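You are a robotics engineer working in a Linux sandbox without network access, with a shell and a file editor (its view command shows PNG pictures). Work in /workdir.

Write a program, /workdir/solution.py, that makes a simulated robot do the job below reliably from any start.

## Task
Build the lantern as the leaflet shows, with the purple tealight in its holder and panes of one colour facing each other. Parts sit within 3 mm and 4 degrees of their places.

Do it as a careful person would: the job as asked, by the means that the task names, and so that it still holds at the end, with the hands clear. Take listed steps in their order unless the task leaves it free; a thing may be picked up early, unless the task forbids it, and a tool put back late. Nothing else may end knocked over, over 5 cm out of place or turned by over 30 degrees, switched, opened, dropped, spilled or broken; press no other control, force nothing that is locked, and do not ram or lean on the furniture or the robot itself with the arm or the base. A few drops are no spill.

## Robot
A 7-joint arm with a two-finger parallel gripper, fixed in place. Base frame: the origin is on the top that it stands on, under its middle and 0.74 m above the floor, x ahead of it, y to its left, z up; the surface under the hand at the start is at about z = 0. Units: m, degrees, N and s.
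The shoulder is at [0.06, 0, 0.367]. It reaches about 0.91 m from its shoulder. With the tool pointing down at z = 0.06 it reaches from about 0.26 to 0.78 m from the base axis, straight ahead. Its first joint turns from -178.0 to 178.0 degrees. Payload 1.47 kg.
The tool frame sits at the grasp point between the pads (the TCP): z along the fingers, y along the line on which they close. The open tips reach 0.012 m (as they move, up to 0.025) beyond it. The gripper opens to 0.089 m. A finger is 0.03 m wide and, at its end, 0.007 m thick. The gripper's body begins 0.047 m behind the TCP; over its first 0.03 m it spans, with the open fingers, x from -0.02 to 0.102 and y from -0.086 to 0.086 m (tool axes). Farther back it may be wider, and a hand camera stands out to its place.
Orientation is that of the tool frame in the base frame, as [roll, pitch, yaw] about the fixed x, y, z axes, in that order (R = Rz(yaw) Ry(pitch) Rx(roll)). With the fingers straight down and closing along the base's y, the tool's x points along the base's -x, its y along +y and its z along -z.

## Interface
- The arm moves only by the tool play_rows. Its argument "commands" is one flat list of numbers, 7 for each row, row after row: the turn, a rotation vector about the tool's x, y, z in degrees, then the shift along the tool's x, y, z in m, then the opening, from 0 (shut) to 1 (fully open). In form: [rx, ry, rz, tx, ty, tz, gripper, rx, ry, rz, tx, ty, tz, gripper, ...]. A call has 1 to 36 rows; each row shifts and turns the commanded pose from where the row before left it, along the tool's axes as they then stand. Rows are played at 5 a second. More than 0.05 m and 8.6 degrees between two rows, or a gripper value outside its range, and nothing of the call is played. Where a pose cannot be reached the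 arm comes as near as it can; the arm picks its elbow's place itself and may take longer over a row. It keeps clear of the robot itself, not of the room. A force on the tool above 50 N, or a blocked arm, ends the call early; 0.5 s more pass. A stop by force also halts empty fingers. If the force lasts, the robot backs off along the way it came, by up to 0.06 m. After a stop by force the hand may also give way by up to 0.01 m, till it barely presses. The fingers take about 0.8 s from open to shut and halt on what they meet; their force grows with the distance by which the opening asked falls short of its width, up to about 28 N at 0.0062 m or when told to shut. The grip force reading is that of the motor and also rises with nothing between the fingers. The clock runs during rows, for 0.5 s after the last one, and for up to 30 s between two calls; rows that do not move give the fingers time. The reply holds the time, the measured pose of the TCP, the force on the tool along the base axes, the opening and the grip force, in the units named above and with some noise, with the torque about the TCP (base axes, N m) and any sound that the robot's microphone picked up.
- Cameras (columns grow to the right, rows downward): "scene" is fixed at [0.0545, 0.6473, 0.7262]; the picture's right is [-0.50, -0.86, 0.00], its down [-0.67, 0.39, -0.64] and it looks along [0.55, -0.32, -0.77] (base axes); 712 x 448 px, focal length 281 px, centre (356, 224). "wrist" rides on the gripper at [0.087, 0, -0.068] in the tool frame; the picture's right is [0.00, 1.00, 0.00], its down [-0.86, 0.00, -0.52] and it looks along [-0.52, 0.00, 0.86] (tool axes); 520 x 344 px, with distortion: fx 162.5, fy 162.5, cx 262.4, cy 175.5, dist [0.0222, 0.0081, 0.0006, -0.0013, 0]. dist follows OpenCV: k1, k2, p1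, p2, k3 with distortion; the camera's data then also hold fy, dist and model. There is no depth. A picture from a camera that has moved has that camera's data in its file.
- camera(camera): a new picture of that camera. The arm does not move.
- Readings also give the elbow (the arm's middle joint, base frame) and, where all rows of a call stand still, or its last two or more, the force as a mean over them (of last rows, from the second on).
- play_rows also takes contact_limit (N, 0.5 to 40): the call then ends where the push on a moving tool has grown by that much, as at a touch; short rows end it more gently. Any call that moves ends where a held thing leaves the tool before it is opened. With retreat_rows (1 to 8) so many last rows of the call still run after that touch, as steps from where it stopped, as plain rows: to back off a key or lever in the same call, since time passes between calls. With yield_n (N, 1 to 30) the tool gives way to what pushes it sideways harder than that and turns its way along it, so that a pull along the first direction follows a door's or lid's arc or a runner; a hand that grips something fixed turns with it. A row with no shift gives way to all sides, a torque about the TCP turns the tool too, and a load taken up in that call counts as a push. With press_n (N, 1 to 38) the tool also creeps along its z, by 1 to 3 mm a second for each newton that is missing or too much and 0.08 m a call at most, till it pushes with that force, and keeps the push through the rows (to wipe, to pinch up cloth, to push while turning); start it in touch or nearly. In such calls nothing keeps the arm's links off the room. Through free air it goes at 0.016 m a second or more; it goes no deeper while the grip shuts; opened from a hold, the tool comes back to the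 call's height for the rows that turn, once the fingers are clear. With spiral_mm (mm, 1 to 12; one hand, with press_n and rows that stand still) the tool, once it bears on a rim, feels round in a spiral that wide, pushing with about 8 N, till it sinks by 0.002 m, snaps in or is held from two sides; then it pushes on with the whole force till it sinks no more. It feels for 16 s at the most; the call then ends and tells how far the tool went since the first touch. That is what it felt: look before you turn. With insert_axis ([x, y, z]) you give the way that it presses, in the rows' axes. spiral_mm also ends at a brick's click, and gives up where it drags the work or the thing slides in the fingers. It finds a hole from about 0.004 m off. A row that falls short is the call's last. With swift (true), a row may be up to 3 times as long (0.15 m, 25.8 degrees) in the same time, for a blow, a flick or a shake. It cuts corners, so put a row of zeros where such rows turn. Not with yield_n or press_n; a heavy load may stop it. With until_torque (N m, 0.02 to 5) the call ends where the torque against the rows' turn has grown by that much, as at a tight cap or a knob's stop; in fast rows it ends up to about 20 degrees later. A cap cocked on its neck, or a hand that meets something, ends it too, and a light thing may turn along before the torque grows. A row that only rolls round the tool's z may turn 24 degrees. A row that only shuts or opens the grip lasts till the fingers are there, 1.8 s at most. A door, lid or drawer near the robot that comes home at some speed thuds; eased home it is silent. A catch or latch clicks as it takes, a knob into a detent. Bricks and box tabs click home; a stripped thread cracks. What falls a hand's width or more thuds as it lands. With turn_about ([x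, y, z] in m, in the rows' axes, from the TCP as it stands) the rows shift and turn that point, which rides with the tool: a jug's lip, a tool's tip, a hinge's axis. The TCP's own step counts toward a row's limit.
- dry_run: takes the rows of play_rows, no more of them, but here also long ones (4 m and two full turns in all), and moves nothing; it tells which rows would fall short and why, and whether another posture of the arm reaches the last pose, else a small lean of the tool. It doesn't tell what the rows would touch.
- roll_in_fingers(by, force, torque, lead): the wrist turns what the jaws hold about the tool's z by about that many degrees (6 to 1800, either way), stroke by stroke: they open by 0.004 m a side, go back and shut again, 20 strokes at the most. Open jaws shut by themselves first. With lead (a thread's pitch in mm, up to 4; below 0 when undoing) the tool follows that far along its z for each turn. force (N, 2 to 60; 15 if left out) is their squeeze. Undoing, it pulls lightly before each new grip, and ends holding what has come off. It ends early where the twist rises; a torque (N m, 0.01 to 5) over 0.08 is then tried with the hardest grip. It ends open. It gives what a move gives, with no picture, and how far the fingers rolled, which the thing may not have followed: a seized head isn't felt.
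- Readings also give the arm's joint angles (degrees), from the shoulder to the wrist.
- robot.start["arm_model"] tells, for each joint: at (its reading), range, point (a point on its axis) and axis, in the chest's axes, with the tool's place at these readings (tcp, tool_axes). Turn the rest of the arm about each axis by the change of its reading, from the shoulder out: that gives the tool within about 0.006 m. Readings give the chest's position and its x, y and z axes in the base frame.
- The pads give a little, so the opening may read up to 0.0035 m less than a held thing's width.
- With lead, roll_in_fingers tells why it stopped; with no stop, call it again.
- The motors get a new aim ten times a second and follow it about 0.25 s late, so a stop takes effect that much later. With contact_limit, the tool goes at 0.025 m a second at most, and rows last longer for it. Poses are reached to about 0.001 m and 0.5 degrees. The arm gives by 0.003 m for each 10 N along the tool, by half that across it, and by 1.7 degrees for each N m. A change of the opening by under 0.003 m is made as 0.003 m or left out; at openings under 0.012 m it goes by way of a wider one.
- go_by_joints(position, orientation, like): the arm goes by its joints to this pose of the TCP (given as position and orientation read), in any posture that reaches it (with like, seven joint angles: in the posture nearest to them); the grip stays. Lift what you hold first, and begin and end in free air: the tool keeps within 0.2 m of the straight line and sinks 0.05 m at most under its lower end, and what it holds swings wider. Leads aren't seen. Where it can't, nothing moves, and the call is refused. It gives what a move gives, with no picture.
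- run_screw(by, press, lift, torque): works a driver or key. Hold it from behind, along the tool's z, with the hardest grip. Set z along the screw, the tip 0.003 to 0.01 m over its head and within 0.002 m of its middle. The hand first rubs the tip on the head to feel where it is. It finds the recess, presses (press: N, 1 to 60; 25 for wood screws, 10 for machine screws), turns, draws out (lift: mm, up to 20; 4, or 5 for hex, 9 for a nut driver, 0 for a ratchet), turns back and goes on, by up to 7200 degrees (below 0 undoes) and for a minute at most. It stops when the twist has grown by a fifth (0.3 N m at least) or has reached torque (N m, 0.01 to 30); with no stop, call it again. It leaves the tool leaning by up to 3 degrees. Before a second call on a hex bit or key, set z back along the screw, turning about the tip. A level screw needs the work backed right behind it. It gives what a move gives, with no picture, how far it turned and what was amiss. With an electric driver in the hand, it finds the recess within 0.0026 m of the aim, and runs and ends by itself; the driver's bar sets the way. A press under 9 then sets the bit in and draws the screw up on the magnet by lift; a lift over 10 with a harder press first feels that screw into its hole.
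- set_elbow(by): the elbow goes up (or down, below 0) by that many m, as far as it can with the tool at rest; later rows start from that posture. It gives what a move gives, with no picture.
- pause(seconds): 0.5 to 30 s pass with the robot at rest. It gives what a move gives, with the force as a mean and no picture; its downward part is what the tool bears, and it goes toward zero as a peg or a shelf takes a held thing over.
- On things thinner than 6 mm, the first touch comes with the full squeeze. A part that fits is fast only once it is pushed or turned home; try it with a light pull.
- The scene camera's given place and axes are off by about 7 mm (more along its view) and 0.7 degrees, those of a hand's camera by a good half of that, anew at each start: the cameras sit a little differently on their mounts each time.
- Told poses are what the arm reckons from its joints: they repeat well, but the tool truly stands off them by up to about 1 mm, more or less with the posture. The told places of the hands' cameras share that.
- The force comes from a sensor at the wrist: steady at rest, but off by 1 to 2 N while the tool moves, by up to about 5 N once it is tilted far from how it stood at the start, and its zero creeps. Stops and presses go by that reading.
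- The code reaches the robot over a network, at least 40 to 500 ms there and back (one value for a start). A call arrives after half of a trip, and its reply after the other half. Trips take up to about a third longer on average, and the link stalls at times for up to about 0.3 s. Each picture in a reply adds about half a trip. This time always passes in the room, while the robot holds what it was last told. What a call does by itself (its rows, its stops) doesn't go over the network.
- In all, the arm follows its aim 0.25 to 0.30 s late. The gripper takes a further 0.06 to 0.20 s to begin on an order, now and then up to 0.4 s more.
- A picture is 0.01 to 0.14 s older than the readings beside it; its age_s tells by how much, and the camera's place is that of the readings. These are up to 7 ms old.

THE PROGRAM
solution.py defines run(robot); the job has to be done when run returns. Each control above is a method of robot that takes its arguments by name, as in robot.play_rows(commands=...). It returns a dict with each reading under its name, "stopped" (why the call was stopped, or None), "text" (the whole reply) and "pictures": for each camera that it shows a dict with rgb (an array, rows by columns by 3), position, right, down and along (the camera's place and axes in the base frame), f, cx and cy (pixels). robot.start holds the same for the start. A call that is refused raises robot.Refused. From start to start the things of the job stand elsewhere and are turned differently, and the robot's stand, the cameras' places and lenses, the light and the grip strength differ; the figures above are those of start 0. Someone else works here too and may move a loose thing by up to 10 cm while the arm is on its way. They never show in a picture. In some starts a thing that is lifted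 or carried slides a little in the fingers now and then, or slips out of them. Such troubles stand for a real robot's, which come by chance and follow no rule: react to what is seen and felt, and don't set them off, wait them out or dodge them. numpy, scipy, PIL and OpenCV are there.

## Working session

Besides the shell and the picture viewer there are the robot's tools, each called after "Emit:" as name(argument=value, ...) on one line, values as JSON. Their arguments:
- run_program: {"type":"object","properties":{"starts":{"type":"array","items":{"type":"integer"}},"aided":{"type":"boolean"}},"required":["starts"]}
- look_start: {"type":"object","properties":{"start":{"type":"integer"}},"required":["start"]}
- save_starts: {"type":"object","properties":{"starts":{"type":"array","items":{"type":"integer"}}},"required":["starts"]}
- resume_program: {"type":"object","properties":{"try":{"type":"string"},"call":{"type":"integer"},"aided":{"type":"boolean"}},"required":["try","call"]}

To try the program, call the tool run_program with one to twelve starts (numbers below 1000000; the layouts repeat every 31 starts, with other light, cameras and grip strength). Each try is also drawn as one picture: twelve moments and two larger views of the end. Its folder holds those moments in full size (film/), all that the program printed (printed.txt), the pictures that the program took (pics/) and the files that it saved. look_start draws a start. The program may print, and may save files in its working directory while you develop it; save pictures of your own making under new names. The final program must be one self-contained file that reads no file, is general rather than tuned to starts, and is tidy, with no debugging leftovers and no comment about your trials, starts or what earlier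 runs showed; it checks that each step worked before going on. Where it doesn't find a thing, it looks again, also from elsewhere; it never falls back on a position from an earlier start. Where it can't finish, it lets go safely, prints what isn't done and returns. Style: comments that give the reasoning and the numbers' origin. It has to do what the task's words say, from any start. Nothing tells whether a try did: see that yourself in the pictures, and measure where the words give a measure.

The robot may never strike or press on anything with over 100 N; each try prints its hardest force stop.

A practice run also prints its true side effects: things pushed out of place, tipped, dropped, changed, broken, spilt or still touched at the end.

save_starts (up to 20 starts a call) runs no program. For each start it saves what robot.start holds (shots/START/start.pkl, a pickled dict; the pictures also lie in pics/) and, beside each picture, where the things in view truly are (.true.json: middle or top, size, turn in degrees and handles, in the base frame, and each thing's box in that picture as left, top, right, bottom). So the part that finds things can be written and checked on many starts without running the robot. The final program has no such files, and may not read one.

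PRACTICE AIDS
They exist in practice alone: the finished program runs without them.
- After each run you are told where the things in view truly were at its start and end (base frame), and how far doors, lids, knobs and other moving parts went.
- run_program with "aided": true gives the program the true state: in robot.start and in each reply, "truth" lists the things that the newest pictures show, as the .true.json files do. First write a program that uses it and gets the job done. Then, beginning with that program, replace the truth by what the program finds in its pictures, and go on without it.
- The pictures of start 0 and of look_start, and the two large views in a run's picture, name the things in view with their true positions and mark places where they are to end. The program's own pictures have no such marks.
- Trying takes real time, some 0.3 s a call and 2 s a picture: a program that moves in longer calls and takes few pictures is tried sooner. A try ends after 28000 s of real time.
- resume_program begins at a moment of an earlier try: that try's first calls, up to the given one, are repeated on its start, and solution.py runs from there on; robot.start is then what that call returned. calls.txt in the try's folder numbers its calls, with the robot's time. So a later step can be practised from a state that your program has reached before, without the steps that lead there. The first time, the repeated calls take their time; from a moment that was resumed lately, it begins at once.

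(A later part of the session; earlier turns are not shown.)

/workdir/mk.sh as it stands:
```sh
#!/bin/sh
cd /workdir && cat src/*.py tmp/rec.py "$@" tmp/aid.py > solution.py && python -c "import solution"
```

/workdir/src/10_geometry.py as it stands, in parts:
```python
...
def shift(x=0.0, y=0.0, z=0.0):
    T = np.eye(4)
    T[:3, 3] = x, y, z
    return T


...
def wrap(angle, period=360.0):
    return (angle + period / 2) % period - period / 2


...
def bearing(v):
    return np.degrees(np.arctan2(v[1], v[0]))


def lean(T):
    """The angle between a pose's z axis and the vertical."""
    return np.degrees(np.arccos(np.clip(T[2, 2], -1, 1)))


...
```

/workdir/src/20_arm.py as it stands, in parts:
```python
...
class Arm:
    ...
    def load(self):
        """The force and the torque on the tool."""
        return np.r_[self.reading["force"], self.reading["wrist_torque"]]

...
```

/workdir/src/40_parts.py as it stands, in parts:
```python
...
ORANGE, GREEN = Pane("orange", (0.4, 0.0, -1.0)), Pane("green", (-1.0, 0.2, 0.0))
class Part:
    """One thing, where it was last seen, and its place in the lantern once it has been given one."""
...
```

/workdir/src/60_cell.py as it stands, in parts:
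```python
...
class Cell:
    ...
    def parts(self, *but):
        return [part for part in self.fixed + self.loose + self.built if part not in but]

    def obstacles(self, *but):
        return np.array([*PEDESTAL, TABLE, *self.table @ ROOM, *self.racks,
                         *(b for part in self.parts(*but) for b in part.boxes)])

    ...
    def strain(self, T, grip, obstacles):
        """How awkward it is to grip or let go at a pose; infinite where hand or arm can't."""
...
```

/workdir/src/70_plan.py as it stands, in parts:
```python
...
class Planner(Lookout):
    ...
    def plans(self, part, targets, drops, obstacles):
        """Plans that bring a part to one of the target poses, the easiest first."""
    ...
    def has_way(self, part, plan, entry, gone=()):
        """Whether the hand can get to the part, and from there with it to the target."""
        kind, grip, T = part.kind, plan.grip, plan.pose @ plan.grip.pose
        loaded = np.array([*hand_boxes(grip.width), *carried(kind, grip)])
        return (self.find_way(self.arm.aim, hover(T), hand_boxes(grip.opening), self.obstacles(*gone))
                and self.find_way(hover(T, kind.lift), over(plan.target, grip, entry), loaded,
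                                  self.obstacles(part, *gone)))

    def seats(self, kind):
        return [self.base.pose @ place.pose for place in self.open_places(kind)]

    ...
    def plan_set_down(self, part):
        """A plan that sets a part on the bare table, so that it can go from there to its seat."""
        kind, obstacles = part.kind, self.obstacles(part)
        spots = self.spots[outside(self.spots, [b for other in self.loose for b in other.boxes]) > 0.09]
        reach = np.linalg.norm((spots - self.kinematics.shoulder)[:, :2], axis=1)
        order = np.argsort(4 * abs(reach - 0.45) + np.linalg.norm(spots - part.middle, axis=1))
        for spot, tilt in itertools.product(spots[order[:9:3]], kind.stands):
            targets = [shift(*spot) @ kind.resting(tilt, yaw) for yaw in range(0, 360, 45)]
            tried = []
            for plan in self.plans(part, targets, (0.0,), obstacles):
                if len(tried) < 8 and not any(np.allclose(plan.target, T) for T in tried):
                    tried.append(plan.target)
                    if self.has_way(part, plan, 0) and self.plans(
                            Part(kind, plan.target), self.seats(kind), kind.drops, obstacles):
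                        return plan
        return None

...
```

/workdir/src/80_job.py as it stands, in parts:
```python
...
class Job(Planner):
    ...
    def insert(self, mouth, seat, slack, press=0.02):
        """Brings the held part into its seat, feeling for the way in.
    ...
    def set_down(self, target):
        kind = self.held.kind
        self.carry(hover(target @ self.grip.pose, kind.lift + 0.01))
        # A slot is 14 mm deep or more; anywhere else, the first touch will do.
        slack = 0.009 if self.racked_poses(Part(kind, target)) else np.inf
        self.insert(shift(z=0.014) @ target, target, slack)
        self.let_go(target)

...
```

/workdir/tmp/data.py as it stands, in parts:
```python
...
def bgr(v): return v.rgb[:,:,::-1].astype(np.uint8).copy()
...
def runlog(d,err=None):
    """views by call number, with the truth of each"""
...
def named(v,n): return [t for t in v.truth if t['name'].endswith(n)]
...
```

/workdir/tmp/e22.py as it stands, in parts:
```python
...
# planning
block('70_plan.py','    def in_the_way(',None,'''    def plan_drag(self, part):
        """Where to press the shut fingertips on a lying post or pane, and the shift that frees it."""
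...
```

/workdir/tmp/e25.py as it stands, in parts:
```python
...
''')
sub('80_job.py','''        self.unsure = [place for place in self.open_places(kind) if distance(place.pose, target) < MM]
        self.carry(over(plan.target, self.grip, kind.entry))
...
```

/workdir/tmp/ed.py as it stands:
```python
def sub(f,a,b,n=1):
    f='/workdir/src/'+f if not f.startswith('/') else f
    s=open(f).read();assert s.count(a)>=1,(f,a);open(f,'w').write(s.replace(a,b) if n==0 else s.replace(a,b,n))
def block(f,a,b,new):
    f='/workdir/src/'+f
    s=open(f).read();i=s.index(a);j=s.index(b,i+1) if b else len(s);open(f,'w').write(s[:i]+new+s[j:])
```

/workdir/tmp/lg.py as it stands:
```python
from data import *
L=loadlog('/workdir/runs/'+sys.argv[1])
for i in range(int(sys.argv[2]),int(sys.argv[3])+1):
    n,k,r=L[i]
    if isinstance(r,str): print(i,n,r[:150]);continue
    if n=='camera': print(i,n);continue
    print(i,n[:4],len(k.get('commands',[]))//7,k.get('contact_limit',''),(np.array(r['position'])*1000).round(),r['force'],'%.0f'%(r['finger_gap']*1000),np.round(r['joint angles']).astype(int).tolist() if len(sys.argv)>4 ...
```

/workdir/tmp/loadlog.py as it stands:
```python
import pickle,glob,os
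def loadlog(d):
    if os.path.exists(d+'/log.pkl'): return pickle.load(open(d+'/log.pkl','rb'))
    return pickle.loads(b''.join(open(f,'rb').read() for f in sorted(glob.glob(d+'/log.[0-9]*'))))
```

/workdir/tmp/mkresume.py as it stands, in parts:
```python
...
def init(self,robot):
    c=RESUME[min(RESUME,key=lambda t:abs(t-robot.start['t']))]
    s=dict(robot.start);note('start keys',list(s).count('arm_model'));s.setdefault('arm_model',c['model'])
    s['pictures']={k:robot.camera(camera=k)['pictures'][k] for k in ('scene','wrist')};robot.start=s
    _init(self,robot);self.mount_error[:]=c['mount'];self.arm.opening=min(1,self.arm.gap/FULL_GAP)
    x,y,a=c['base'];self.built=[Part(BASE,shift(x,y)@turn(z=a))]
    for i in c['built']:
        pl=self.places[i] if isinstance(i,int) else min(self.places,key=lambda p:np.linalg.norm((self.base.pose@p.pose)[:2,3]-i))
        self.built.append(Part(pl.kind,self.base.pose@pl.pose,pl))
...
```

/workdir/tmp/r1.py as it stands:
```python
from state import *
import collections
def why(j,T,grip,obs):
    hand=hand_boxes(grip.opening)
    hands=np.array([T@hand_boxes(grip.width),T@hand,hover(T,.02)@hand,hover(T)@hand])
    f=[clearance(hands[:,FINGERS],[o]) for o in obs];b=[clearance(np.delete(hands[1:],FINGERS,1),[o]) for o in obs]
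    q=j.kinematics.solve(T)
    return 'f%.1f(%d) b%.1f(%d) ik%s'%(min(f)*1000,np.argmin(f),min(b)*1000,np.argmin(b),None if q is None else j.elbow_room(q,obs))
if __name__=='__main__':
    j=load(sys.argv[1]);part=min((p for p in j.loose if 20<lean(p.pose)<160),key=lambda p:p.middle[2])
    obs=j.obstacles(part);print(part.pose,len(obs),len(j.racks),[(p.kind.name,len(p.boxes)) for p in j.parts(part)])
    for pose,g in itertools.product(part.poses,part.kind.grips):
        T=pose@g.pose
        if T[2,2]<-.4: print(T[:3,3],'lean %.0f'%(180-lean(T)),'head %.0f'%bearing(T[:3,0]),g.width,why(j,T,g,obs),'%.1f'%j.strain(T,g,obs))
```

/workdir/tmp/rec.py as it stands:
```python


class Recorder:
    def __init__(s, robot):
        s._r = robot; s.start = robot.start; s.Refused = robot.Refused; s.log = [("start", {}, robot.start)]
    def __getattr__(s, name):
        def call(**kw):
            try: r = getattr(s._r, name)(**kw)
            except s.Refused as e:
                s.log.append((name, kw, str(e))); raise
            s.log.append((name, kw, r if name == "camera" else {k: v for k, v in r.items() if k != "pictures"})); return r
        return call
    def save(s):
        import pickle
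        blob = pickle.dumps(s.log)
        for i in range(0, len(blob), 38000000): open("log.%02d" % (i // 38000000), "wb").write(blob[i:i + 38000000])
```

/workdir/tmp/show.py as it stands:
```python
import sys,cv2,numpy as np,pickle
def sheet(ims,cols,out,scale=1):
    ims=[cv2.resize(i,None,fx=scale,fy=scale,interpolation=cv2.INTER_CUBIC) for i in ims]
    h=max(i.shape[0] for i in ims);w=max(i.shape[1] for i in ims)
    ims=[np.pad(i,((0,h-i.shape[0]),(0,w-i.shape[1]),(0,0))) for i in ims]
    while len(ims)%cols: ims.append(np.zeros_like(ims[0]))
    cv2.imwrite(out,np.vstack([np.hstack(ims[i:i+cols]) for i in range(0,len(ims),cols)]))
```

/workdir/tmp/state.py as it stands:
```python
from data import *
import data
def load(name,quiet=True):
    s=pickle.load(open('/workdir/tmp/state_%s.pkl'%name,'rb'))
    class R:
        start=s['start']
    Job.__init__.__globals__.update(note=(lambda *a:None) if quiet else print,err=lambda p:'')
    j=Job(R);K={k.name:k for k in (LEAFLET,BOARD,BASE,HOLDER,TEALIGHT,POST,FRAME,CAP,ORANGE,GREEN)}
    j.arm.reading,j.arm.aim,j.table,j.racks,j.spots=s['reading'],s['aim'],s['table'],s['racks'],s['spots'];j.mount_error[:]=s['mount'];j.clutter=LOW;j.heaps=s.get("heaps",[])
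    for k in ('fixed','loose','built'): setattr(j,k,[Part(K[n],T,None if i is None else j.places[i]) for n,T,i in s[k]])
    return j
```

Emit:
run_program(starts=[72,77,37,70], aided=true)

```text
start 72: the program ran to its end; ended at 398 s after 195 calls; force stops 0; side effects: none; picture: runs/029_start72/film.png
truly, at the start (base frame, m): lantern base middle [0.501, 0.051, 0.013], turned -122.0 degrees; corner post middle [0.784, 0.236, 0.076], turned 45.0 degrees; orange pane middle [0.385, -0.1, 0.062], turned -48.0 degrees; corner post middle [0.745, 0.198, 0.076], turned 135.0 degrees; green pane middle [0.305, -0.172, 0.062], turned -48.0 degrees; corner post middle [0.707, 0.16, 0.076], turned 45.0 degrees; orange pane middle [0.345, -0.136, 0.062], turned -48.0 degrees; corner post middle [0.669, 0.121, 0.076], turned 135.0 degrees; green pane middle [0.265, -0.209, 0.062], turned -48.0 degrees; candle holder middle [0.486, 0.244, 0.012], turned -141.0 degrees; purple tealight middle [0.579, 0.162, 0.015], turned 153.0 degrees; top frame middle [0.24, -0.064, 0.022], turned -138.0 degrees; chimney cap middle [0.691, 0.317, 0.032], turned 174.0 degrees; lantern leaflet middle [0.628, -0.146, 0.133], turned -132.0 degrees; pane board middle [0.275, -0.102, 0.014], turned -138.0 degrees
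truly, at the end (base frame, m): lantern base middle [0.501, 0.051, 0.013], turned -122.0 degrees; corner post middle [0.784, 0.236, 0.076], turned 45.0 degrees; orange pane middle [0.385, -0.1, 0.062], turned -48.0 degrees; corner post middle [0.745, 0.198, 0.076], turned 135.0 degrees; green pane middle [0.305, -0.172, 0.062], turned -48.0 degrees; corner post middle [0.707, 0.16, 0.076], turned 45.0 degrees; orange pane middle [0.345, -0.136, 0.062], turned -48.0 degrees; corner post middle [0.669, 0.121, 0.076], turned 135.0 degrees; green pane middle [0.265, -0.209, 0.062], turned -48.0 degrees; candle holder middle [0.501, 0.05, 0.029], turned -178.0 degrees; purple tealight middle [0.501, 0.05, 0.036], turned 112.0 degrees; top frame middle [0.24, -0.064, 0.022], turned -138.0 degrees; chimney cap middle [0.691, 0.317, 0.032], turned 174.0 degrees; post board middle [0.661, 0.244, 0.013], turned -135.0 degrees
Setback: flipped on purpose.
Setback: the tealight has been moved.
195 .kind)
    ~~~~~~~~~~~~~^^^^^^^^^^^^^^^^^^^^^^^^^^^^
  File "solution.py", line 2109, in build_in
    self.inspect([p for p in self.loose if p.kind is CAP][0]); raise SystemError('enough')
                                                               ^^^^^^^^^^^^^^^^^^^^^^^^^^^
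SystemError: enough

start 77: the program ran to its end; ended at 1027 s after 552 calls; force stops 0; side effects: none; picture: runs/029_start77/film.png
truly, at the start (base frame, m): lantern base middle [0.326, 0.289, 0.013], turned -153.0 degrees; corner post middle [0.395, 0.618, 0.076], turned 82.0 degrees; orange pane middle [0.367, 0.106, 0.062], turned -1.0 degrees; corner post middle [0.387, 0.564, 0.076], turned 172.0 degrees; green pane middle [0.366, -0.002, 0.062], turned -1.0 degrees; corner post middle [0.38, 0.511, 0.076], turned 82.0 degrees; orange pane middle [0.366, 0.052, 0.062], turned -1.0 degrees; corner post middle [0.373, 0.457, 0.076], turned 172.0 degrees; green pane middle [0.365, -0.056, 0.062], turned -1.0 degrees; candle holder middle [0.342, 0.591, 0.016], turned 159.0 degrees; purple tealight middle [0.25, 0.556, 0.017], turned -58.0 degrees; top frame middle [0.242, 0.025, 0.022], turned -91.0 degrees; chimney cap middle [0.227, 0.658, 0.032], turned -124.0 degrees; lantern leaflet middle [0.574, 0.254, 0.133], turned -92.0 degrees; pane board middle [0.294, 0.024, 0.014], turned -91.0 degrees; red t-shirt middle [0.32, -0.207, 0.027], its own corners (two of the hem, then the upper outer ends) [[0.294, -0.284, 0.005], [0.217, -0.129, 0.006], [0.345, -0.143, 0.005], [0.333, -0.228, 0.005]], the middle of its top edge [0.347, -0.14, 0.006], 19% lying open
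truly, at the end (base frame, m): lantern base middle [0.326, 0.289, 0.013], turned -153.0 degrees; corner post middle [0.395, 0.618, 0.076], turned 82.0 degrees; orange pane middle [0.367, 0.106, 0.062], turned -1.0 degrees; corner post middle [0.387, 0.564, 0.076], turned 172.0 degrees; green pane middle [0.366, -0.002, 0.062], turned -1.0 degrees; corner post middle [0.38, 0.511, 0.076], turned 82.0 degrees; orange pane middle [0.366, 0.052, 0.062], turned -1.0 degrees; corner post middle [0.373, 0.457, 0.076], turned 172.0 degrees; green pane middle [0.365, -0.056, 0.062], turned -1.0 degrees; candle holder middle [0.325, 0.289, 0.029], turned -7.0 degrees; purple tealight middle [0.326, 0.289, 0.036], turned -174.0 degrees; top frame middle [0.242, 0.025, 0.022], turned -91.0 degrees; chimney cap middle [0.227, 0.658, 0.032], turned -124.0 degrees; post board middle [0.293, 0.55, 0.013], turned -98.0 degrees
Setback: flipped on purpose.
Setback: flipped on purpose.
Setback: there is no way to bring a holder to its place.
552 .kind)
    ~~~~~~~~~~~~~^^^^^^^^^^^^^^^^^^^^^^^^^^^^
  File "solution.py", line 2109, in build_in
    self.inspect([p for p in self.loose if p.kind is CAP][0]); raise SystemError('enough')
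                                                               ^^^^^^^^^^^^^^^^^^^^^^^^^^^
SystemError: enough

start 37: the program ran to its end; ended at 757 s after 360 calls; force stops 0; side effects: none; picture: runs/029_start37/film.png
truly, at the start (base frame, m): lantern base middle [0.35, 0.051, 0.013], turned 1.0 degrees; corner post middle [0.677, 0.201, 0.076], turned 45.0 degrees; orange pane middle [0.3, -0.168, 0.062], turned -44.0 degrees; corner post middle [0.639, 0.162, 0.076], turned 135.0 degrees; green pane middle [0.225, -0.245, 0.062], turned -44.0 degrees; corner post middle [0.601, 0.124, 0.076], turned 45.0 degrees; orange pane middle [0.262, -0.206, 0.062], turned -44.0 degrees; corner post middle [0.563, 0.086, 0.076], turned 135.0 degrees; green pane middle [0.187, -0.284, 0.062], turned -44.0 degrees; candle holder middle [0.667, 0.27, 0.013], turned 42.0 degrees; purple tealight middle [0.537, 0.172, 0.017], turned -176.0 degrees; top frame middle [0.154, -0.14, 0.022], turned -134.0 degrees; chimney cap middle [0.535, 0.288, 0.032], turned -40.0 degrees; post board middle [0.555, 0.208, 0.013], turned -135.0 degrees; lantern leaflet middle [0.553, -0.164, 0.133], turned -135.0 degrees
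truly, at the end (base frame, m): lantern base middle [0.35, 0.051, 0.013], turned 1.0 degrees; corner post middle [0.677, 0.201, 0.076], turned 45.0 degrees; orange pane middle [0.3, -0.168, 0.062], turned -44.0 degrees; corner post middle [0.639, 0.162, 0.076], turned 135.0 degrees; green pane middle [0.225, -0.245, 0.062], turned -44.0 degrees; corner post middle [0.601, 0.124, 0.076], turned 45.0 degrees; orange pane middle [0.262, -0.206, 0.062], turned -44.0 degrees; corner post middle [0.563, 0.086, 0.076], turned 135.0 degrees; candle holder middle [0.35, 0.051, 0.029], turned 8.0 degrees; purple tealight middle [0.35, 0.051, 0.036], turned 95.0 degrees; top frame middle [0.154, -0.14, 0.022], turned -134.0 degrees; chimney cap middle [0.361, 0.306, 0.023], turned -123.0 degrees; post board middle [0.555, 0.208, 0.013], turned -135.0 degrees
Setback: flipped on purpose.
Setback: the cap found nothing to rest on.
360 .kind)
    ~~~~~~~~~~~~~^^^^^^^^^^^^^^^^^^^^^^^^^^^^
  File "solution.py", line 2109, in build_in
    self.inspect([p for p in self.loose if p.kind is CAP][0]); raise SystemError('enough')
                                                               ^^^^^^^^^^^^^^^^^^^^^^^^^^^
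SystemError: enough

start 70: the program ran to its end; ended at 1376 s after 707 calls; force stops 0; side effects: none; picture: runs/029_start70/film.png
truly, at the start (base frame, m): lantern base middle [0.3, 0.276, 0.013], turned 47.0 degrees; corner post middle [0.387, 0.621, 0.076], turned 90.0 degrees; orange pane middle [0.357, 0.104, 0.062], turned -1.0 degrees; corner post middle [0.387, 0.567, 0.076], turned -180.0 degrees; green pane middle [0.356, -0.004, 0.062], turned -1.0 degrees; corner post middle [0.387, 0.513, 0.076], turned 90.0 degrees; orange pane middle [0.356, 0.05, 0.062], turned -1.0 degrees; corner post middle [0.387, 0.459, 0.076], turned -180.0 degrees; green pane middle [0.355, -0.058, 0.062], turned -1.0 degrees; candle holder middle [0.217, 0.476, 0.016], turned 90.0 degrees; purple tealight middle [0.304, 0.502, 0.017], turned -64.0 degrees; top frame middle [0.232, 0.023, 0.022], turned -91.0 degrees; chimney cap middle [0.268, 0.627, 0.032], turned 166.0 degrees; lantern leaflet middle [0.553, 0.297, 0.133], turned -89.0 degrees; pane board middle [0.284, 0.023, 0.014], turned -91.0 degrees
truly, at the end (base frame, m): lantern base middle [0.3, 0.276, 0.013], turned 47.0 degrees; corner post middle [0.387, 0.621, 0.076], turned 90.0 degrees; orange pane middle [0.357, 0.104, 0.062], turned -1.0 degrees; corner post middle [0.387, 0.567, 0.076], turned -180.0 degrees; green pane middle [0.356, -0.004, 0.062], turned -1.0 degrees; corner post middle [0.387, 0.513, 0.076], turned 90.0 degrees; orange pane middle [0.356, 0.05, 0.062], turned -1.0 degrees; corner post middle [0.387, 0.459, 0.076], turned -180.0 degrees; green pane middle [0.355, -0.058, 0.062], turned -1.0 degrees; candle holder middle [0.3, 0.276, 0.029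], turned 51.0 degrees; purple tealight middle [0.3, 0.276, 0.036], turned -60.0 degrees; top frame middle [0.232, 0.023, 0.022], turned -91.0 degrees; chimney cap middle [0.268, 0.627, 0.032], turned 166.0 degrees; post board middle [0.295, 0.54, 0.013], turned -90.0 degrees; lantern leaflet middle [0.553, 0.297, 0.133], turned -89.0 degrees
Setback: flipped on purpose.
Setback: flipped on purpose.
Setback: there is no way to bring a holder to its place.
Setback: the arm stopped on its way (out of reach).
Setback: the arm stopped on its way (out of reach).
Setback: the arm stopped on its way (the held thing left the tool; the commanded pose is now the measured one).
707 .kind)
    ~~~~~~~~~~~~~^^^^^^^^^^^^^^^^^^^^^^^^^^^^
  File "solution.py", line 2109, in build_in
    self.inspect([p for p in self.loose if p.kind is CAP][0]); raise SystemError('enough')
                                                               ^^^^^^^^^^^^^^^^^^^^^^^^^^^
SystemError: enough
```

```bash
cd /workdir/runs && cat > ../tmp/nt <<'E'
#!/bin/sh
# nt run from to : compact notes
awk -v a=$2 -v b=$3 '$1>=a && $1<=b' /workdir/runs/$1/notes.txt | grep -v 'found [pogfb]\|found top\|calib\|plans\|lantern moved\|drawn\|sits post\|tops\|^ \|Error' | cut -c1-105
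E
chmod +x ../tmp/nt; grep -h "SETBACK" 029_start37/notes.txt 029_start77/notes.txt 029_start70/notes.txt | cut -c1-60; ../tmp/nt 029_start37 100 230 | grep -v 'holder\|teal'
```

```text
87 SETBACK flipped on purpose
164 SETBACK the cap found nothing to rest on
139 SETBACK flipped on purpose
269 SETBACK flipped on purpose
305 SETBACK there is no way to bring a holder to its place
128 SETBACK flipped on purpose
296 SETBACK flipped on purpose
332 SETBACK there is no way to bring a holder to its place
503 SETBACK the arm stopped on its way (out of reach)
504 SETBACK the arm stopped on its way (out of reach)
628 SETBACK the arm stopped on its way (the held thing left 
107 found cap 0.20107844 <0 1 0 L130/131>
134 measured cap 0.51 <0 0 0 L130/131> 3
134 pick cap tool lean 28.62 in part 110.00 at target 70.00 drop 0.00
140   expect [1.9 -0.2 0.4] 0.61
146   gripped 76.00 [-0.1 -0.2 0.3] [0.3 0.1 -0.5] [-0.2 -0.3 0.4 0.3 0.1 0.1]
164 SETBACK the cap found nothing to rest on
187   try 0 0 height 7.75 [-0.4 0.1 0.4]
211 found cap 0.2205943 <-1 1 -1 L125/125>
```

```bash
cd /workdir/tmp && ./nt 029_start37 212 360 | grep -v 'holder\|teal' | head -8; python lg.py 029_start37 162 165; ./nt 029_start77 270 440 | grep -v 'cap\|usual';  awk '$1==305' ../runs/029_start77/notes.txt | uniq -c| head -8;  ./nt 029_start70 470 505; python lg.py 029_start70 501 504 j
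```

```text
239 measured cap 0.61 <0 0 1 L125/125> 3
239 pick cap tool lean 48.61 in part 80.00 at target 40.00 drop 0.00
245   expect [-0.4 -0.3 0.5] 0.73
248   gripped 74.70 [-0.2 -0.1 -0.1] [-0.1 0.2 -0.1] [0.1 0.0 0.6 -0.4 0.2 -0.1]
263   try 0 0 height -10.49 [-0.1 0.1 1.0]
280   expect [0.9 0.4 -0.7] 0.74
282   gripped 46.00 [-0.1 -0.0 0.0] [0.1 -0.0 -0.1] [-0.1 0.1 0.0 -0.2 0.1 0.0]
298   try 0 0 height 1.88 [-0.3 0.3 1.0]
162 play 13 8 [348. 321.  53.] [-0.1, 0.4, -0.5] 76   
163 play 1 9 [348. 321.  51.] [-0.2, 0.4, -0.5] 76   
164 play 29 8 [347. 322.  25.] [-0.5, 1.2, 2.0] 76   
165 play 9  [347. 321. 191.] [-0.4, 0.5, -0.9] 76   
289 found holder 0.32019237 <L174>
289 found tealight 0.46786582 <L177>
305 measured holder 0.79 <L176> 3
305 SETBACK there is no way to bring a holder to its place
325 found holder 0.4252198 <L176>
325 found tealight 0.49045855 <L180>
342 measured holder 0.81 <L177> 3
342 pick holder tool lean 60.00 in part 120.00 at target 30.00 drop 0.00
346 refused [120.2 24.5 -9.1 117.1 -30.5 64.6 58.2]
348 refused [128.4 33.9 -13.6 108.1 -45.8 77.4 141.7]
351   expect [1.3 0.3 0.6] 0.54
361   gripped 45.60 [-0.1 -0.4 -0.5] [0.2 0.2 0.0] [0.3 0.2 0.3 -0.3 0.4 -0.2]
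364 refused [128.4 33.9 -13.6 108.1 -45.8 77.4 141.7]
366 refused [122.9 28.7 -12.1 113.6 -34.8 73.6 130.3]
381   try 0 0 height -0.50 [1.9 0.5 -0.3]
396 measured holder 0.79 <L92> 3
396 pick holder tool lean 30.00 in part 60.00 at target 60.01 drop 0.00
398 refused [124.8 12.6 -6.3 142.0 -35.8 46.3 -32.8]
401   expect [1.0 0.2 -0.3] 0.90
408   gripped 45.60 [0.1 -0.2 0.4] [0.2 -0.1 -0.2] [0.0 -0.3 0.2 0.2 0.0 0.0]
411 refused [123.5 6.6 -4.3 142.1 -33.5 51.6 -36.0]
423   try 0 0 height 0.79 [1.6 1.0 -2.0]
435   sits holder 0.94 [-0.4 0.2 14.1] <L0>
      1 305 measured holder 0.79 <L176> 3
      1 305   usual 0.75 <L180>
      2 305   plans 0
      1 305   plans 156 10.10
      9 305   plans 0
      1 305   plans 164 8.66
      9 305   plans 0
      1 305   plans 83 10.10
487   try 0 0 height -0.34 [0.3 -0.8 0.0]
498 measured tealight 0.73 <-2 1 0 L93/90> 3
498 pick tealight tool lean 30.00 in part 60.00 at target 60.01 drop 0.00
503 SETBACK the arm stopped on its way (out of reach)
504 SETBACK the arm stopped on its way (out of reach)
501 go_b 0  [-45. 416. 137.] [0.3, -0.8, -0.1] 58 [127, 10, -22, 149, -6, 8, -130]  
502 go_b 0  [-11. 448. 156.] [0.1, -0.9, 0.1] 58 [144, 15, -46, 155, -14, -15, -152]  
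503 play 4 10 [-11. 448. 125.] [-0.2, -0.8, 0.1] 58 [137, 22, -38, 153, -16, -21, -148]  ["out of reach, approached as far as the arm can: row 2 (row 2: the arm would meet the robot's body; short by 0.008 m and 0.0 degrees)"]
504 play 12  [-11. 448. 197.] [0.3, -0.8, -0.3] 58 [176, 7, -81, 154, -32, -5, -139]  ['out of reach, approached as far as the arm can: row 4 (row 4: joint 1 at its end (1 is at the shoulder); short by 0.008 m and 0.0 degrees)']
```

```bash
cd /workdir/tmp && python - <<'E'
from ed import *
sub('80_job.py','self.insert(shift(z=0.014) @ target, target, slack)','self.insert(shift(z=0.014) @ target, target, slack, press=0.035)     # a tilted cap sinks as it rights itself')
sub('70_plan.py','''            tried = []
''','''            tried, onward = [], self.seats(kind)
            if kind.flip is None and 0 < tilt < lean(part.pose) - 20:       # half way to upright will do
                onward.append(shift(*spot))
''')
sub('70_plan.py','''                    if self.has_way(part, plan, 0) and self.plans(
                            Part(kind, plan.target), self.seats(kind), kind.drops, obstacles):
''','''                    there = Part(kind, plan.target)
                    if self.has_way(part, plan, 0) and self.plans(there, onward, kind.drops, obstacles):
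''')
sub('/workdir/tmp/mkresume.py',"x,y,a=c['base'];","x,y,a=c['base'];t=bearing(self.table[:3,0])+42;a=t+wrap(a-t,90);self.unsure=self.places[6:10]*(len(c['built'])==6);")
E
python - <<'E'
import json,glob
for s in (3,):
    t=json.load(open(glob.glob('/workdir/shots/%d/*scene*.true.json'%s)[0] if glob.glob('/workdir/shots/%d/*scene*.true.json'%s) else glob.glob('/workdir/shots/%d/*/*scene*.true.json'%s)[0]))
    print([x for x in (t if isinstance(t,list) else t['things']) if 'base' in x['name']])
E
./nt 022_start31 740 790; ./nt 022_start34 790 812; grep -n '^75[0-9] \|^74[5-9] ' ../runs/022_start31/calls.txt | tr '\n' ' '
```

```text
[{'name': 'lantern base', 'centre': [0.433, -0.011, 0.013], 'size': [0.126, 0.126, 0.026], 'yaw': -11.0, 'tilt': 0, 'foot_top_z': [0.0, 0.026], 'box': [240, 310, 305, 355]}]
745   sits green pane 0.61 <0 0 -1 L0/0 y-0.1>
757 measured green pane 0.71 <0 1 1 L91/90> 3
757   usual 0.64 <0 1 -1 L90/90>
757 drag green pane lean 20.00 [-13.4 -48.2 0.0]
763   dragged [0.3 -0.9 -1.0] [-0.8 0.6 5.4] None
777 measured green pane 0.90 <0 0 0 L90/90> 3
777   usual 0.89 <0 1 0 L90/90>
777 drag green pane lean 0.00 [-24.6 -4.6 0.0]
783   dragged [2.7 -0.7 -0.9] [2.1 -1.0 4.7] None
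793   try 0 0 height 0.27 [-0.8 0.0 1.5]
804   sits green pane 0.57 <-1 0 -1 L0/0 y-0.2>
812 measured orange pane 0.91 <-1 0 1 L90/90> 3
812   usual 0.44 <0 0 -9 L90/90>
812 SETBACK there is no way to bring a orange pane to its place
745:745 1282.3 s camera 746:746 1284.3 s play_rows 747:747 1286.8 s go_by_joints 748:748 1288.3 s play_rows 749:749 1288.5 s camera 750:750 1290.8 s play_rows 751:751 1292.2 s go_by_joints 752:752 1294.2 s play_rows 753:753 1294.4 s camera 754:754 1295.5 s play_rows 755:755 1298.0 s go_by_joints 756:756 1298.9 s play_rows 757:757 1299.1 s camera 758:758 1303.0 s play_rows 759:759 1304.0 s play_rows 
```

```bash
cd /workdir/tmp && ./nt 022_start31 784 1013 | grep -v 'usual\|found\|dragged'; python mkresume.py "[('022_start31',745,(.494,-.019,-144),[0,1,2,3,4,5]),('022_start34',804,(.433,-.011,-11),[0,1,2,3,4,5])]"; echo "SETBACKS_IN_A_ROW=2" >> resume.py; cd ..; ./mk.sh tmp/resume.py
```

```text
799 measured green pane 0.97 <0 0 0 L90/90> 3
799 drag green pane lean 0.00 [-19.0 -16.2 0.0]
819 measured green pane 0.97 <0 0 0 L91/90> 3
819 drag green pane lean 0.00 [4.5 -24.6 0.0]
839 measured green pane 0.90 <0 0 0 L91/90> 3
839 drag green pane lean 0.00 [4.5 -24.6 0.0]
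859 measured green pane 0.90 <0 0 0 L90/90> 2
859 drag green pane lean 0.00 [-8.4 -23.5 0.0]
866 SETBACK there is no way to bring a green pane to its place
901 measured green pane 0.89 <0 0 0 L90/90> 2
901 drag green pane lean 0.00 [-19.1 -16.1 0.0]
917 measured green pane 0.84 <0 -1 0 L90/90> 2
917 drag green pane lean 0.00 [-19.1 -16.1 0.0]
933 measured green pane 0.85 <0 0 0 L90/90> 2
933 drag green pane lean 0.00 [-19.1 -16.1 0.0]
951 measured green pane 0.86 <0 0 0 L90/90> 2
951 drag green pane lean 0.00 [-19.1 -16.1 0.0]
963 measured green pane 0.99 <0 -1 -1 L90/90> 1
963 drag green pane lean 0.00 [-19.1 -16.1 0.0]
975 measured green pane 0.97 <0 -1 -1 L90/90> 1
975 drag green pane lean 0.00 [4.1 -24.7 0.0]
982 SETBACK there is no way to bring a green pane to its place
1013 SETBACK there is no room to look at the green pane
```

Emit:
resume_program(try="022_start31", call=745, aided=true)

```text
start 31: the program ran to its end; ended at 2044 s after 261 calls; force stops 0; side effects: none; picture: runs/030_start31/film.png
truly, at the start (base frame, m): lantern base middle [0.494, -0.019, 0.013], turned -144.0 degrees; corner post middle [0.748, 0.201, 0.076], turned 45.0 degrees; orange pane middle [0.366, -0.149, 0.062], turned -54.0 degrees; corner post middle [0.71, 0.162, 0.076], turned 135.0 degrees; green pane middle [0.279, -0.213, 0.062], turned -54.0 degrees; corner post middle [0.672, 0.124, 0.076], turned 45.0 degrees; orange pane middle [0.322, -0.181, 0.062], turned -54.0 degrees; corner post middle [0.634, 0.086, 0.076], turned 135.0 degrees; green pane middle [0.235, -0.245, 0.062], turned -54.0 degrees; candle holder middle [0.654, 0.358, 0.012], turned 133.0 degrees; purple tealight middle [0.559, 0.134, 0.017], turned 140.0 degrees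; top frame middle [0.225, -0.098, 0.022], turned -144.0 degrees; chimney cap middle [0.632, 0.271, 0.032], turned 45.0 degrees; post board middle [0.626, 0.208, 0.013], turned -135.0 degrees
truly, at the end (base frame, m): lantern base middle [0.494, -0.019, 0.013], turned -144.0 degrees; corner post middle [0.43, -0.008, 0.075], turned -53.0 degrees; orange pane middle [0.467, 0.019, 0.079], turned 36.0 degrees; corner post middle [0.504, 0.046, 0.075], turned -145.0 degrees; green pane middle [0.304, -0.508, 0.002], turned -139.0 degrees; corner post middle [0.484, -0.083, 0.075], turned 35.0 degrees; orange pane middle [0.522, -0.056, 0.079], turned 36.0 degrees; corner post middle [0.558, -0.029, 0.075], turned 126.0 degrees; top frame middle [0.226, -0.098, 0.022], turned -144.0 degrees; chimney cap middle [0.631, 0.271, 0.032], turned 45.0 degrees; red t-shirt middle [0.115, -0.337, 0.027], its own corners (two of the hem, then the upper outer ends) [[0.042, -0.373, 0.005], [0.097, -0.209, 0.006], [0.179, -0.31, 0.005], [0.109, -0.361, 0.005]], the middle of its top edge [0.181, -0.309, 0.006], 19% lying open; plastic tray middle [0.092, -0.332, 0.018], turned -135.0 degrees; pane board middle [0.256, -0.14, 0.014], turned -144.0 degrees
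Setback: there is no way to bring a green pane to its place.
Setback: there is no room to look at the green pane.
Not done; still to go in: green pane, top frame, cap.
```

Emit:
resume_program(try="022_start34", call=804, aided=true)

```text
start 34: the program ran to its end; ended at 1433 s after 81 calls; force stops 0; side effects: none; picture: runs/031_start34/film.png
truly, at the start (base frame, m): lantern base middle [0.433, -0.011, 0.013], turned -11.0 degrees; corner post middle [0.748, 0.201, 0.076], turned 45.0 degrees; orange pane middle [0.367, -0.152, 0.062], turned -45.0 degrees; corner post middle [0.71, 0.162, 0.076], turned 135.0 degrees; green pane middle [0.291, -0.228, 0.062], turned -45.0 degrees; corner post middle [0.672, 0.124, 0.076], turned 45.0 degrees; orange pane middle [0.329, -0.19, 0.062], turned -45.0 degrees; corner post middle [0.634, 0.086, 0.076], turned 135.0 degrees; green pane middle [0.253, -0.266, 0.062], turned -45.0 degrees; candle holder middle [0.475, 0.189, 0.013], turned -24.0 degrees; purple tealight middle [0.566, 0.216, 0.017], turned -125.0 degrees; top frame middle [0.221, -0.122, 0.022], turned -135.0 degrees; chimney cap middle [0.717, 0.26, 0.032], turned -135.0 degrees; post board middle [0.626, 0.208, 0.013], turned -135.0 degrees
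truly, at the end (base frame, m): lantern base middle [0.433, -0.011, 0.013], turned -11.0 degrees; corner post middle [0.379, -0.047, 0.075], turned -11.0 degrees; orange pane middle [0.324, -0.056, 0.02], turned 26.0 degrees; corner post middle [0.487, 0.025, 0.075], turned 169.0 degrees; green pane middle [0.387, -0.001, 0.079], turned 79.0 degrees; corner post middle [0.469, -0.065, 0.075], turned 169.0 degrees; orange pane middle [0.442, 0.034, 0.079], turned -11.0 degrees; corner post middle [0.397, 0.043, 0.075], turned -12.0 degrees; green pane middle [0.478, -0.02, 0.079], turned 79.0 degrees; candle holder middle [0.433, -0.011, 0.029], turned 69.0 degrees; purple tealight middle [0.434, -0.011, 0.036], turned -152.0 degrees; top frame middle [0.221, -0.122, 0.022], turned -135.0 degrees; chimney cap middle [0.717, 0.26, 0.032], turned -135.0 degrees; lantern leaflet middle [0.601, -0.189, 0.133], turned -133.0 degrees; pane board middle [0.258, -0.159, 0.014], turned -135.0 degrees; post board middle [0.626, 0.208, 0.013], turned -135.0 degrees
Setback: there is no way to bring a orange pane to its place.
Setback: there is no way to bring a orange pane to its place.
Not done; still to go in: orange pane, top frame, cap.
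```

```bash
cd /workdir/tmp && ./nt 030_start31 0 120 | grep -v 'usual\|found\|sits' ; grep SETB ../runs/03[01]*/notes.txt | cut -c1-50; cat > t11.py <<'E'
from data import *
ims=[]
for d,n,nm in (('030_start31',0,'green pane'),('031_start34',0,'orange pane')):
    V,e,L=runlog('/workdir/runs/'+d)
    ms=[int(l.split()[0]) for l in open('/workdir/runs/%s/notes.txt'%d) if 'measured' in l];print(ms)
    ims+=[bgr(V[k]) for k in [k for k in V if k<=ms[n]][-3:]]
    for m in ms: print([(t['centre'],t['yaw']) for t in named(V[m],nm) if t['tilt']>40])
sheet(ims,3,'/workdir/tmp/o.png',.9)
E
python t11.py
```

```text
0 start keys 1
43 measured green pane 0.73 <0 0 1 L91/90> 3
43 drag green pane lean 10.00 [-13.4 -48.2 0.0]
49   dragged [2.5 0.6 -1.1] [0.2 0.6 4.2] None
65 measured green pane 0.97 <-1 0 0 L90/90> 3
65 drag green pane lean 0.00 [-24.4 -5.4 0.0]
71   dragged [2.3 -0.6 -1.0] [2.1 -1.0 4.0] None
85 measured green pane 0.97 <0 1 0 L90/90> 3
85 drag green pane lean 0.00 [-7.6 -23.8 0.0]
91   dragged [2.2 0.1 -1.1] [-0.3 1.1 5.5] None
105 measured green pane 0.97 <-1 0 0 L91/90> 3
105 drag green pane lean 0.00 [-7.6 -23.8 0.0]
111   dragged [1.4 0.4 -1.1] [0.0 1.5 5.8] None
../runs/030_start31/notes.txt:152 SETBACK there is
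../runs/030_start31/notes.txt:261 SETBACK there is
../runs/031_start34/notes.txt:44 SETBACK there is 
../runs/031_start34/notes.txt:79 SETBACK there is 
[43, 65, 85, 105, 125, 145, 189, 208, 224, 242, 254]
[([0.41, -0.275, 0.003], -136.0)]
[([0.401, -0.32, 0.002], -138.0)]
[([0.379, -0.326, 0.002], -138.0)]
[([0.375, -0.348, 0.002], -138.0)]
[([0.369, -0.37, 0.002], -138.0)]
[([0.375, -0.393, 0.002], -138.0)]
[([0.37, -0.415, 0.002], -138.0)]
[([0.365, -0.438, 0.002], -138.0)]
[([0.35, -0.456, 0.002], -138.0)]
[([0.334, -0.473, 0.002], -138.0)]
[([0.32, -0.49, 0.002], -139.0)]
[44, 79]
[([0.324, -0.056, 0.02], 26.0)]
[([0.324, -0.056, 0.02], 26.0)]
```

View /workdir/tmp/o.png

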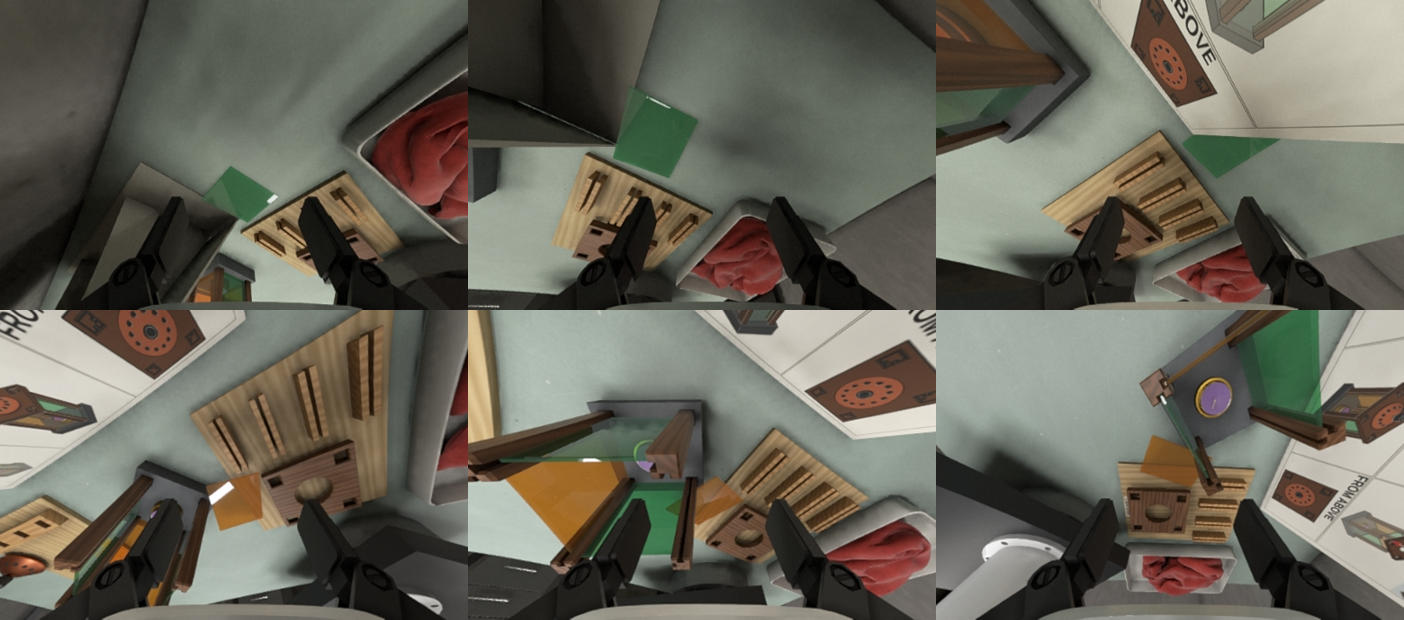

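```bash
cd /workdir/tmp && export OMP_NUM_THREADS=1; (python replay.py 030_start31 85 | tail -1) & python replay.py 031_start34 44 | tail -1; wait; awk '$1==85' ../runs/030_start31/notes.txt | uniq -c | cut -c1-50; cat > t12.py <<'E'
from r1 import *
j=load('030_start31_85');part=[p for p in j.loose if p.kind is GREEN][0];obs=j.obstacles(part)
print(len(obs),[(p.kind.name,len(p.boxes)) for p in j.parts(part)],len(j.racks),len(j.heaps))
S=j.seats(GREEN)[0];print(S[:3,3])
seen=set()
for g in GREEN.grips:
    a=round(180-lean(g.pose))
    if g.width>.08 and a<75 and abs(g.cost-7-(90-a)/10)<.01:
        T=shift(z=.067)@S@g.pose;print(a,'head %.0f'%bearing(T[:3,0]),'cam z %.2f'%T[2,0],why(j,T,g,obs),'%.1f'%j.strain(T,g,obs))
E
python t12.py
```

```text
44 SETBACK there is no way to bring a orange pane to its place
85 drag green pane lean 0.00 [-7.6 -23.8 0.0]
      1 85 measured green pane 0.97 <0 1 0 L90/90>
      1 85   usual 0.96 <0 1 0 L90/90>
      1 85   plans 0
      1 85   plans 135 14.88
      6 85   plans 0
      1 85   plans 182 14.86
      8 85   plans 0
      1 85   plans 182 14.87
      8 85   plans 0
      1 85 drag green pane lean 0.00 [-7.6 -23.8 0
43 [('leaflet', 1), ('board', 1), ('board', 1), ('cap', 12), ('top frame', 4), ('base', 1), ('holder', 4), ('tealight', 4), ('post', 1), ('post', 1), ('post', 1), ('post', 1), ('orange pane', 1), ('orange pane', 1), ('green pane', 1)] 0 68
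[0.53 0.01 0.03]
70 head 36 cam z 0.94 f16.9(39) b19.4(42) ikNone inf
60 head 36 cam z 0.87 f16.2(39) b27.2(37) ikNone inf
70 head -144 cam z -0.94 f16.9(39) b-0.0(42) ikNone inf
60 head -144 cam z -0.87 f16.2(39) b4.8(42) ikNone inf
50 head -144 cam z -0.77 f17.8(39) b12.8(38) ikNone inf
40 head -144 cam z -0.64 f21.6(36) b28.2(38) ikTrue 0.3
30 head -144 cam z -0.50 f27.9(36) b30.0(0) ikTrue 0.4
70 head -144 cam z 0.94 f16.9(39) b30.0(0) ikNone inf
60 head -144 cam z 0.87 f16.2(39) b30.0(0) ikTrue 3.0
70 head 36 cam z -0.94 f16.9(39) b30.0(0) ikNone inf
60 head 36 cam z -0.87 f16.2(39) b30.0(0) ikTrue 1.6
50 head 36 cam z -0.77 f17.8(39) b30.0(0) ikTrue 0.0
40 head 36 cam z -0.64 f21.7(39) b30.0(0) ikTrue 0.0
30 head 36 cam z -0.50 f28.0(39) b30.0(0) ikTrue 0.0
```

```bash
cd /workdir; ls; cat mk.sh; wc -l src/*.py; ls tmp | head -100; ls runs 2>/dev/null | tail -20
```

```text
lib0.py
mk.sh
old
pics
runs
shots
solution.py
src
start0
tmp
#!/bin/sh
cd /workdir && cat src/*.py tmp/rec.py "$@" tmp/aid.py > solution.py && python -c "import solution"
   152 src/10_geometry.py
   203 src/20_arm.py
   193 src/30_view.py
   366 src/40_parts.py
   204 src/50_find.py
   210 src/60_cell.py
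   268 src/65_lookout.py
   129 src/70_plan.py
   322 src/80_job.py
  2047 total
a.png
aid.py
b.png
c.png
c1.py
c2.py
cache_017_start12.pkl
cache_017_start31.pkl
cache_017_start32.pkl
cache_017_start33.pkl
cache_017_start36.pkl
cache_017_start37.pkl
cache_017_start38.pkl
cache_017_start42.pkl
cal1.py
col.pkl
col.py
core.py
d1.py
d2.py
data.py
drop.py
e22.py
e23.py
e24.py
e25.py
ed.py
endcheck.py
ex1.py
ex2.py
ex3.py
ex4.py
ex5.py
f1.py
f2.py
f3.py
f4.py
f5.py
fake.py
flip.py
flipjob.py
flipprobe.py
g1.py
g2.py
g3.py
g4.py
g5.py
g6.py
g7.py
groups.py
h1.py
h2.py
hs.py
inhand.py
k1.py
k2.py
lg.py
lint.py
loadlog.py
m0.png
m1.png
m4.npy
mkresume.py
mont.py
nt
o.png
o1.txt
o2.txt
p_room.py
p_survey.py
pics.py
probe.py
q1.py
q2.py
q3.py
q4.py
q5.py
q6.py
q7.py
r1.py
r2.py
r3.py
r4.py
r5.py
r6.py
rec.py
replay.py
resume.py
s1.py
s2.py
s3.py
s4.py
show.py
sl.py
state.py
state_020_start10_540.pkl
state_020_start11_271.pkl
state_020_start14_216.pkl
state_020_start9_274.pkl
state_020_start9_770.pkl
025_start70
025_start71
025_start72
025_start77
026_start41
026_start64
026_start70
027_start37
027_start72
027_start77
028_start37
028_start70
028_start72
028_start77
029_start37
029_start70
029_start72
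029_start77
030_start31
031_start34
```

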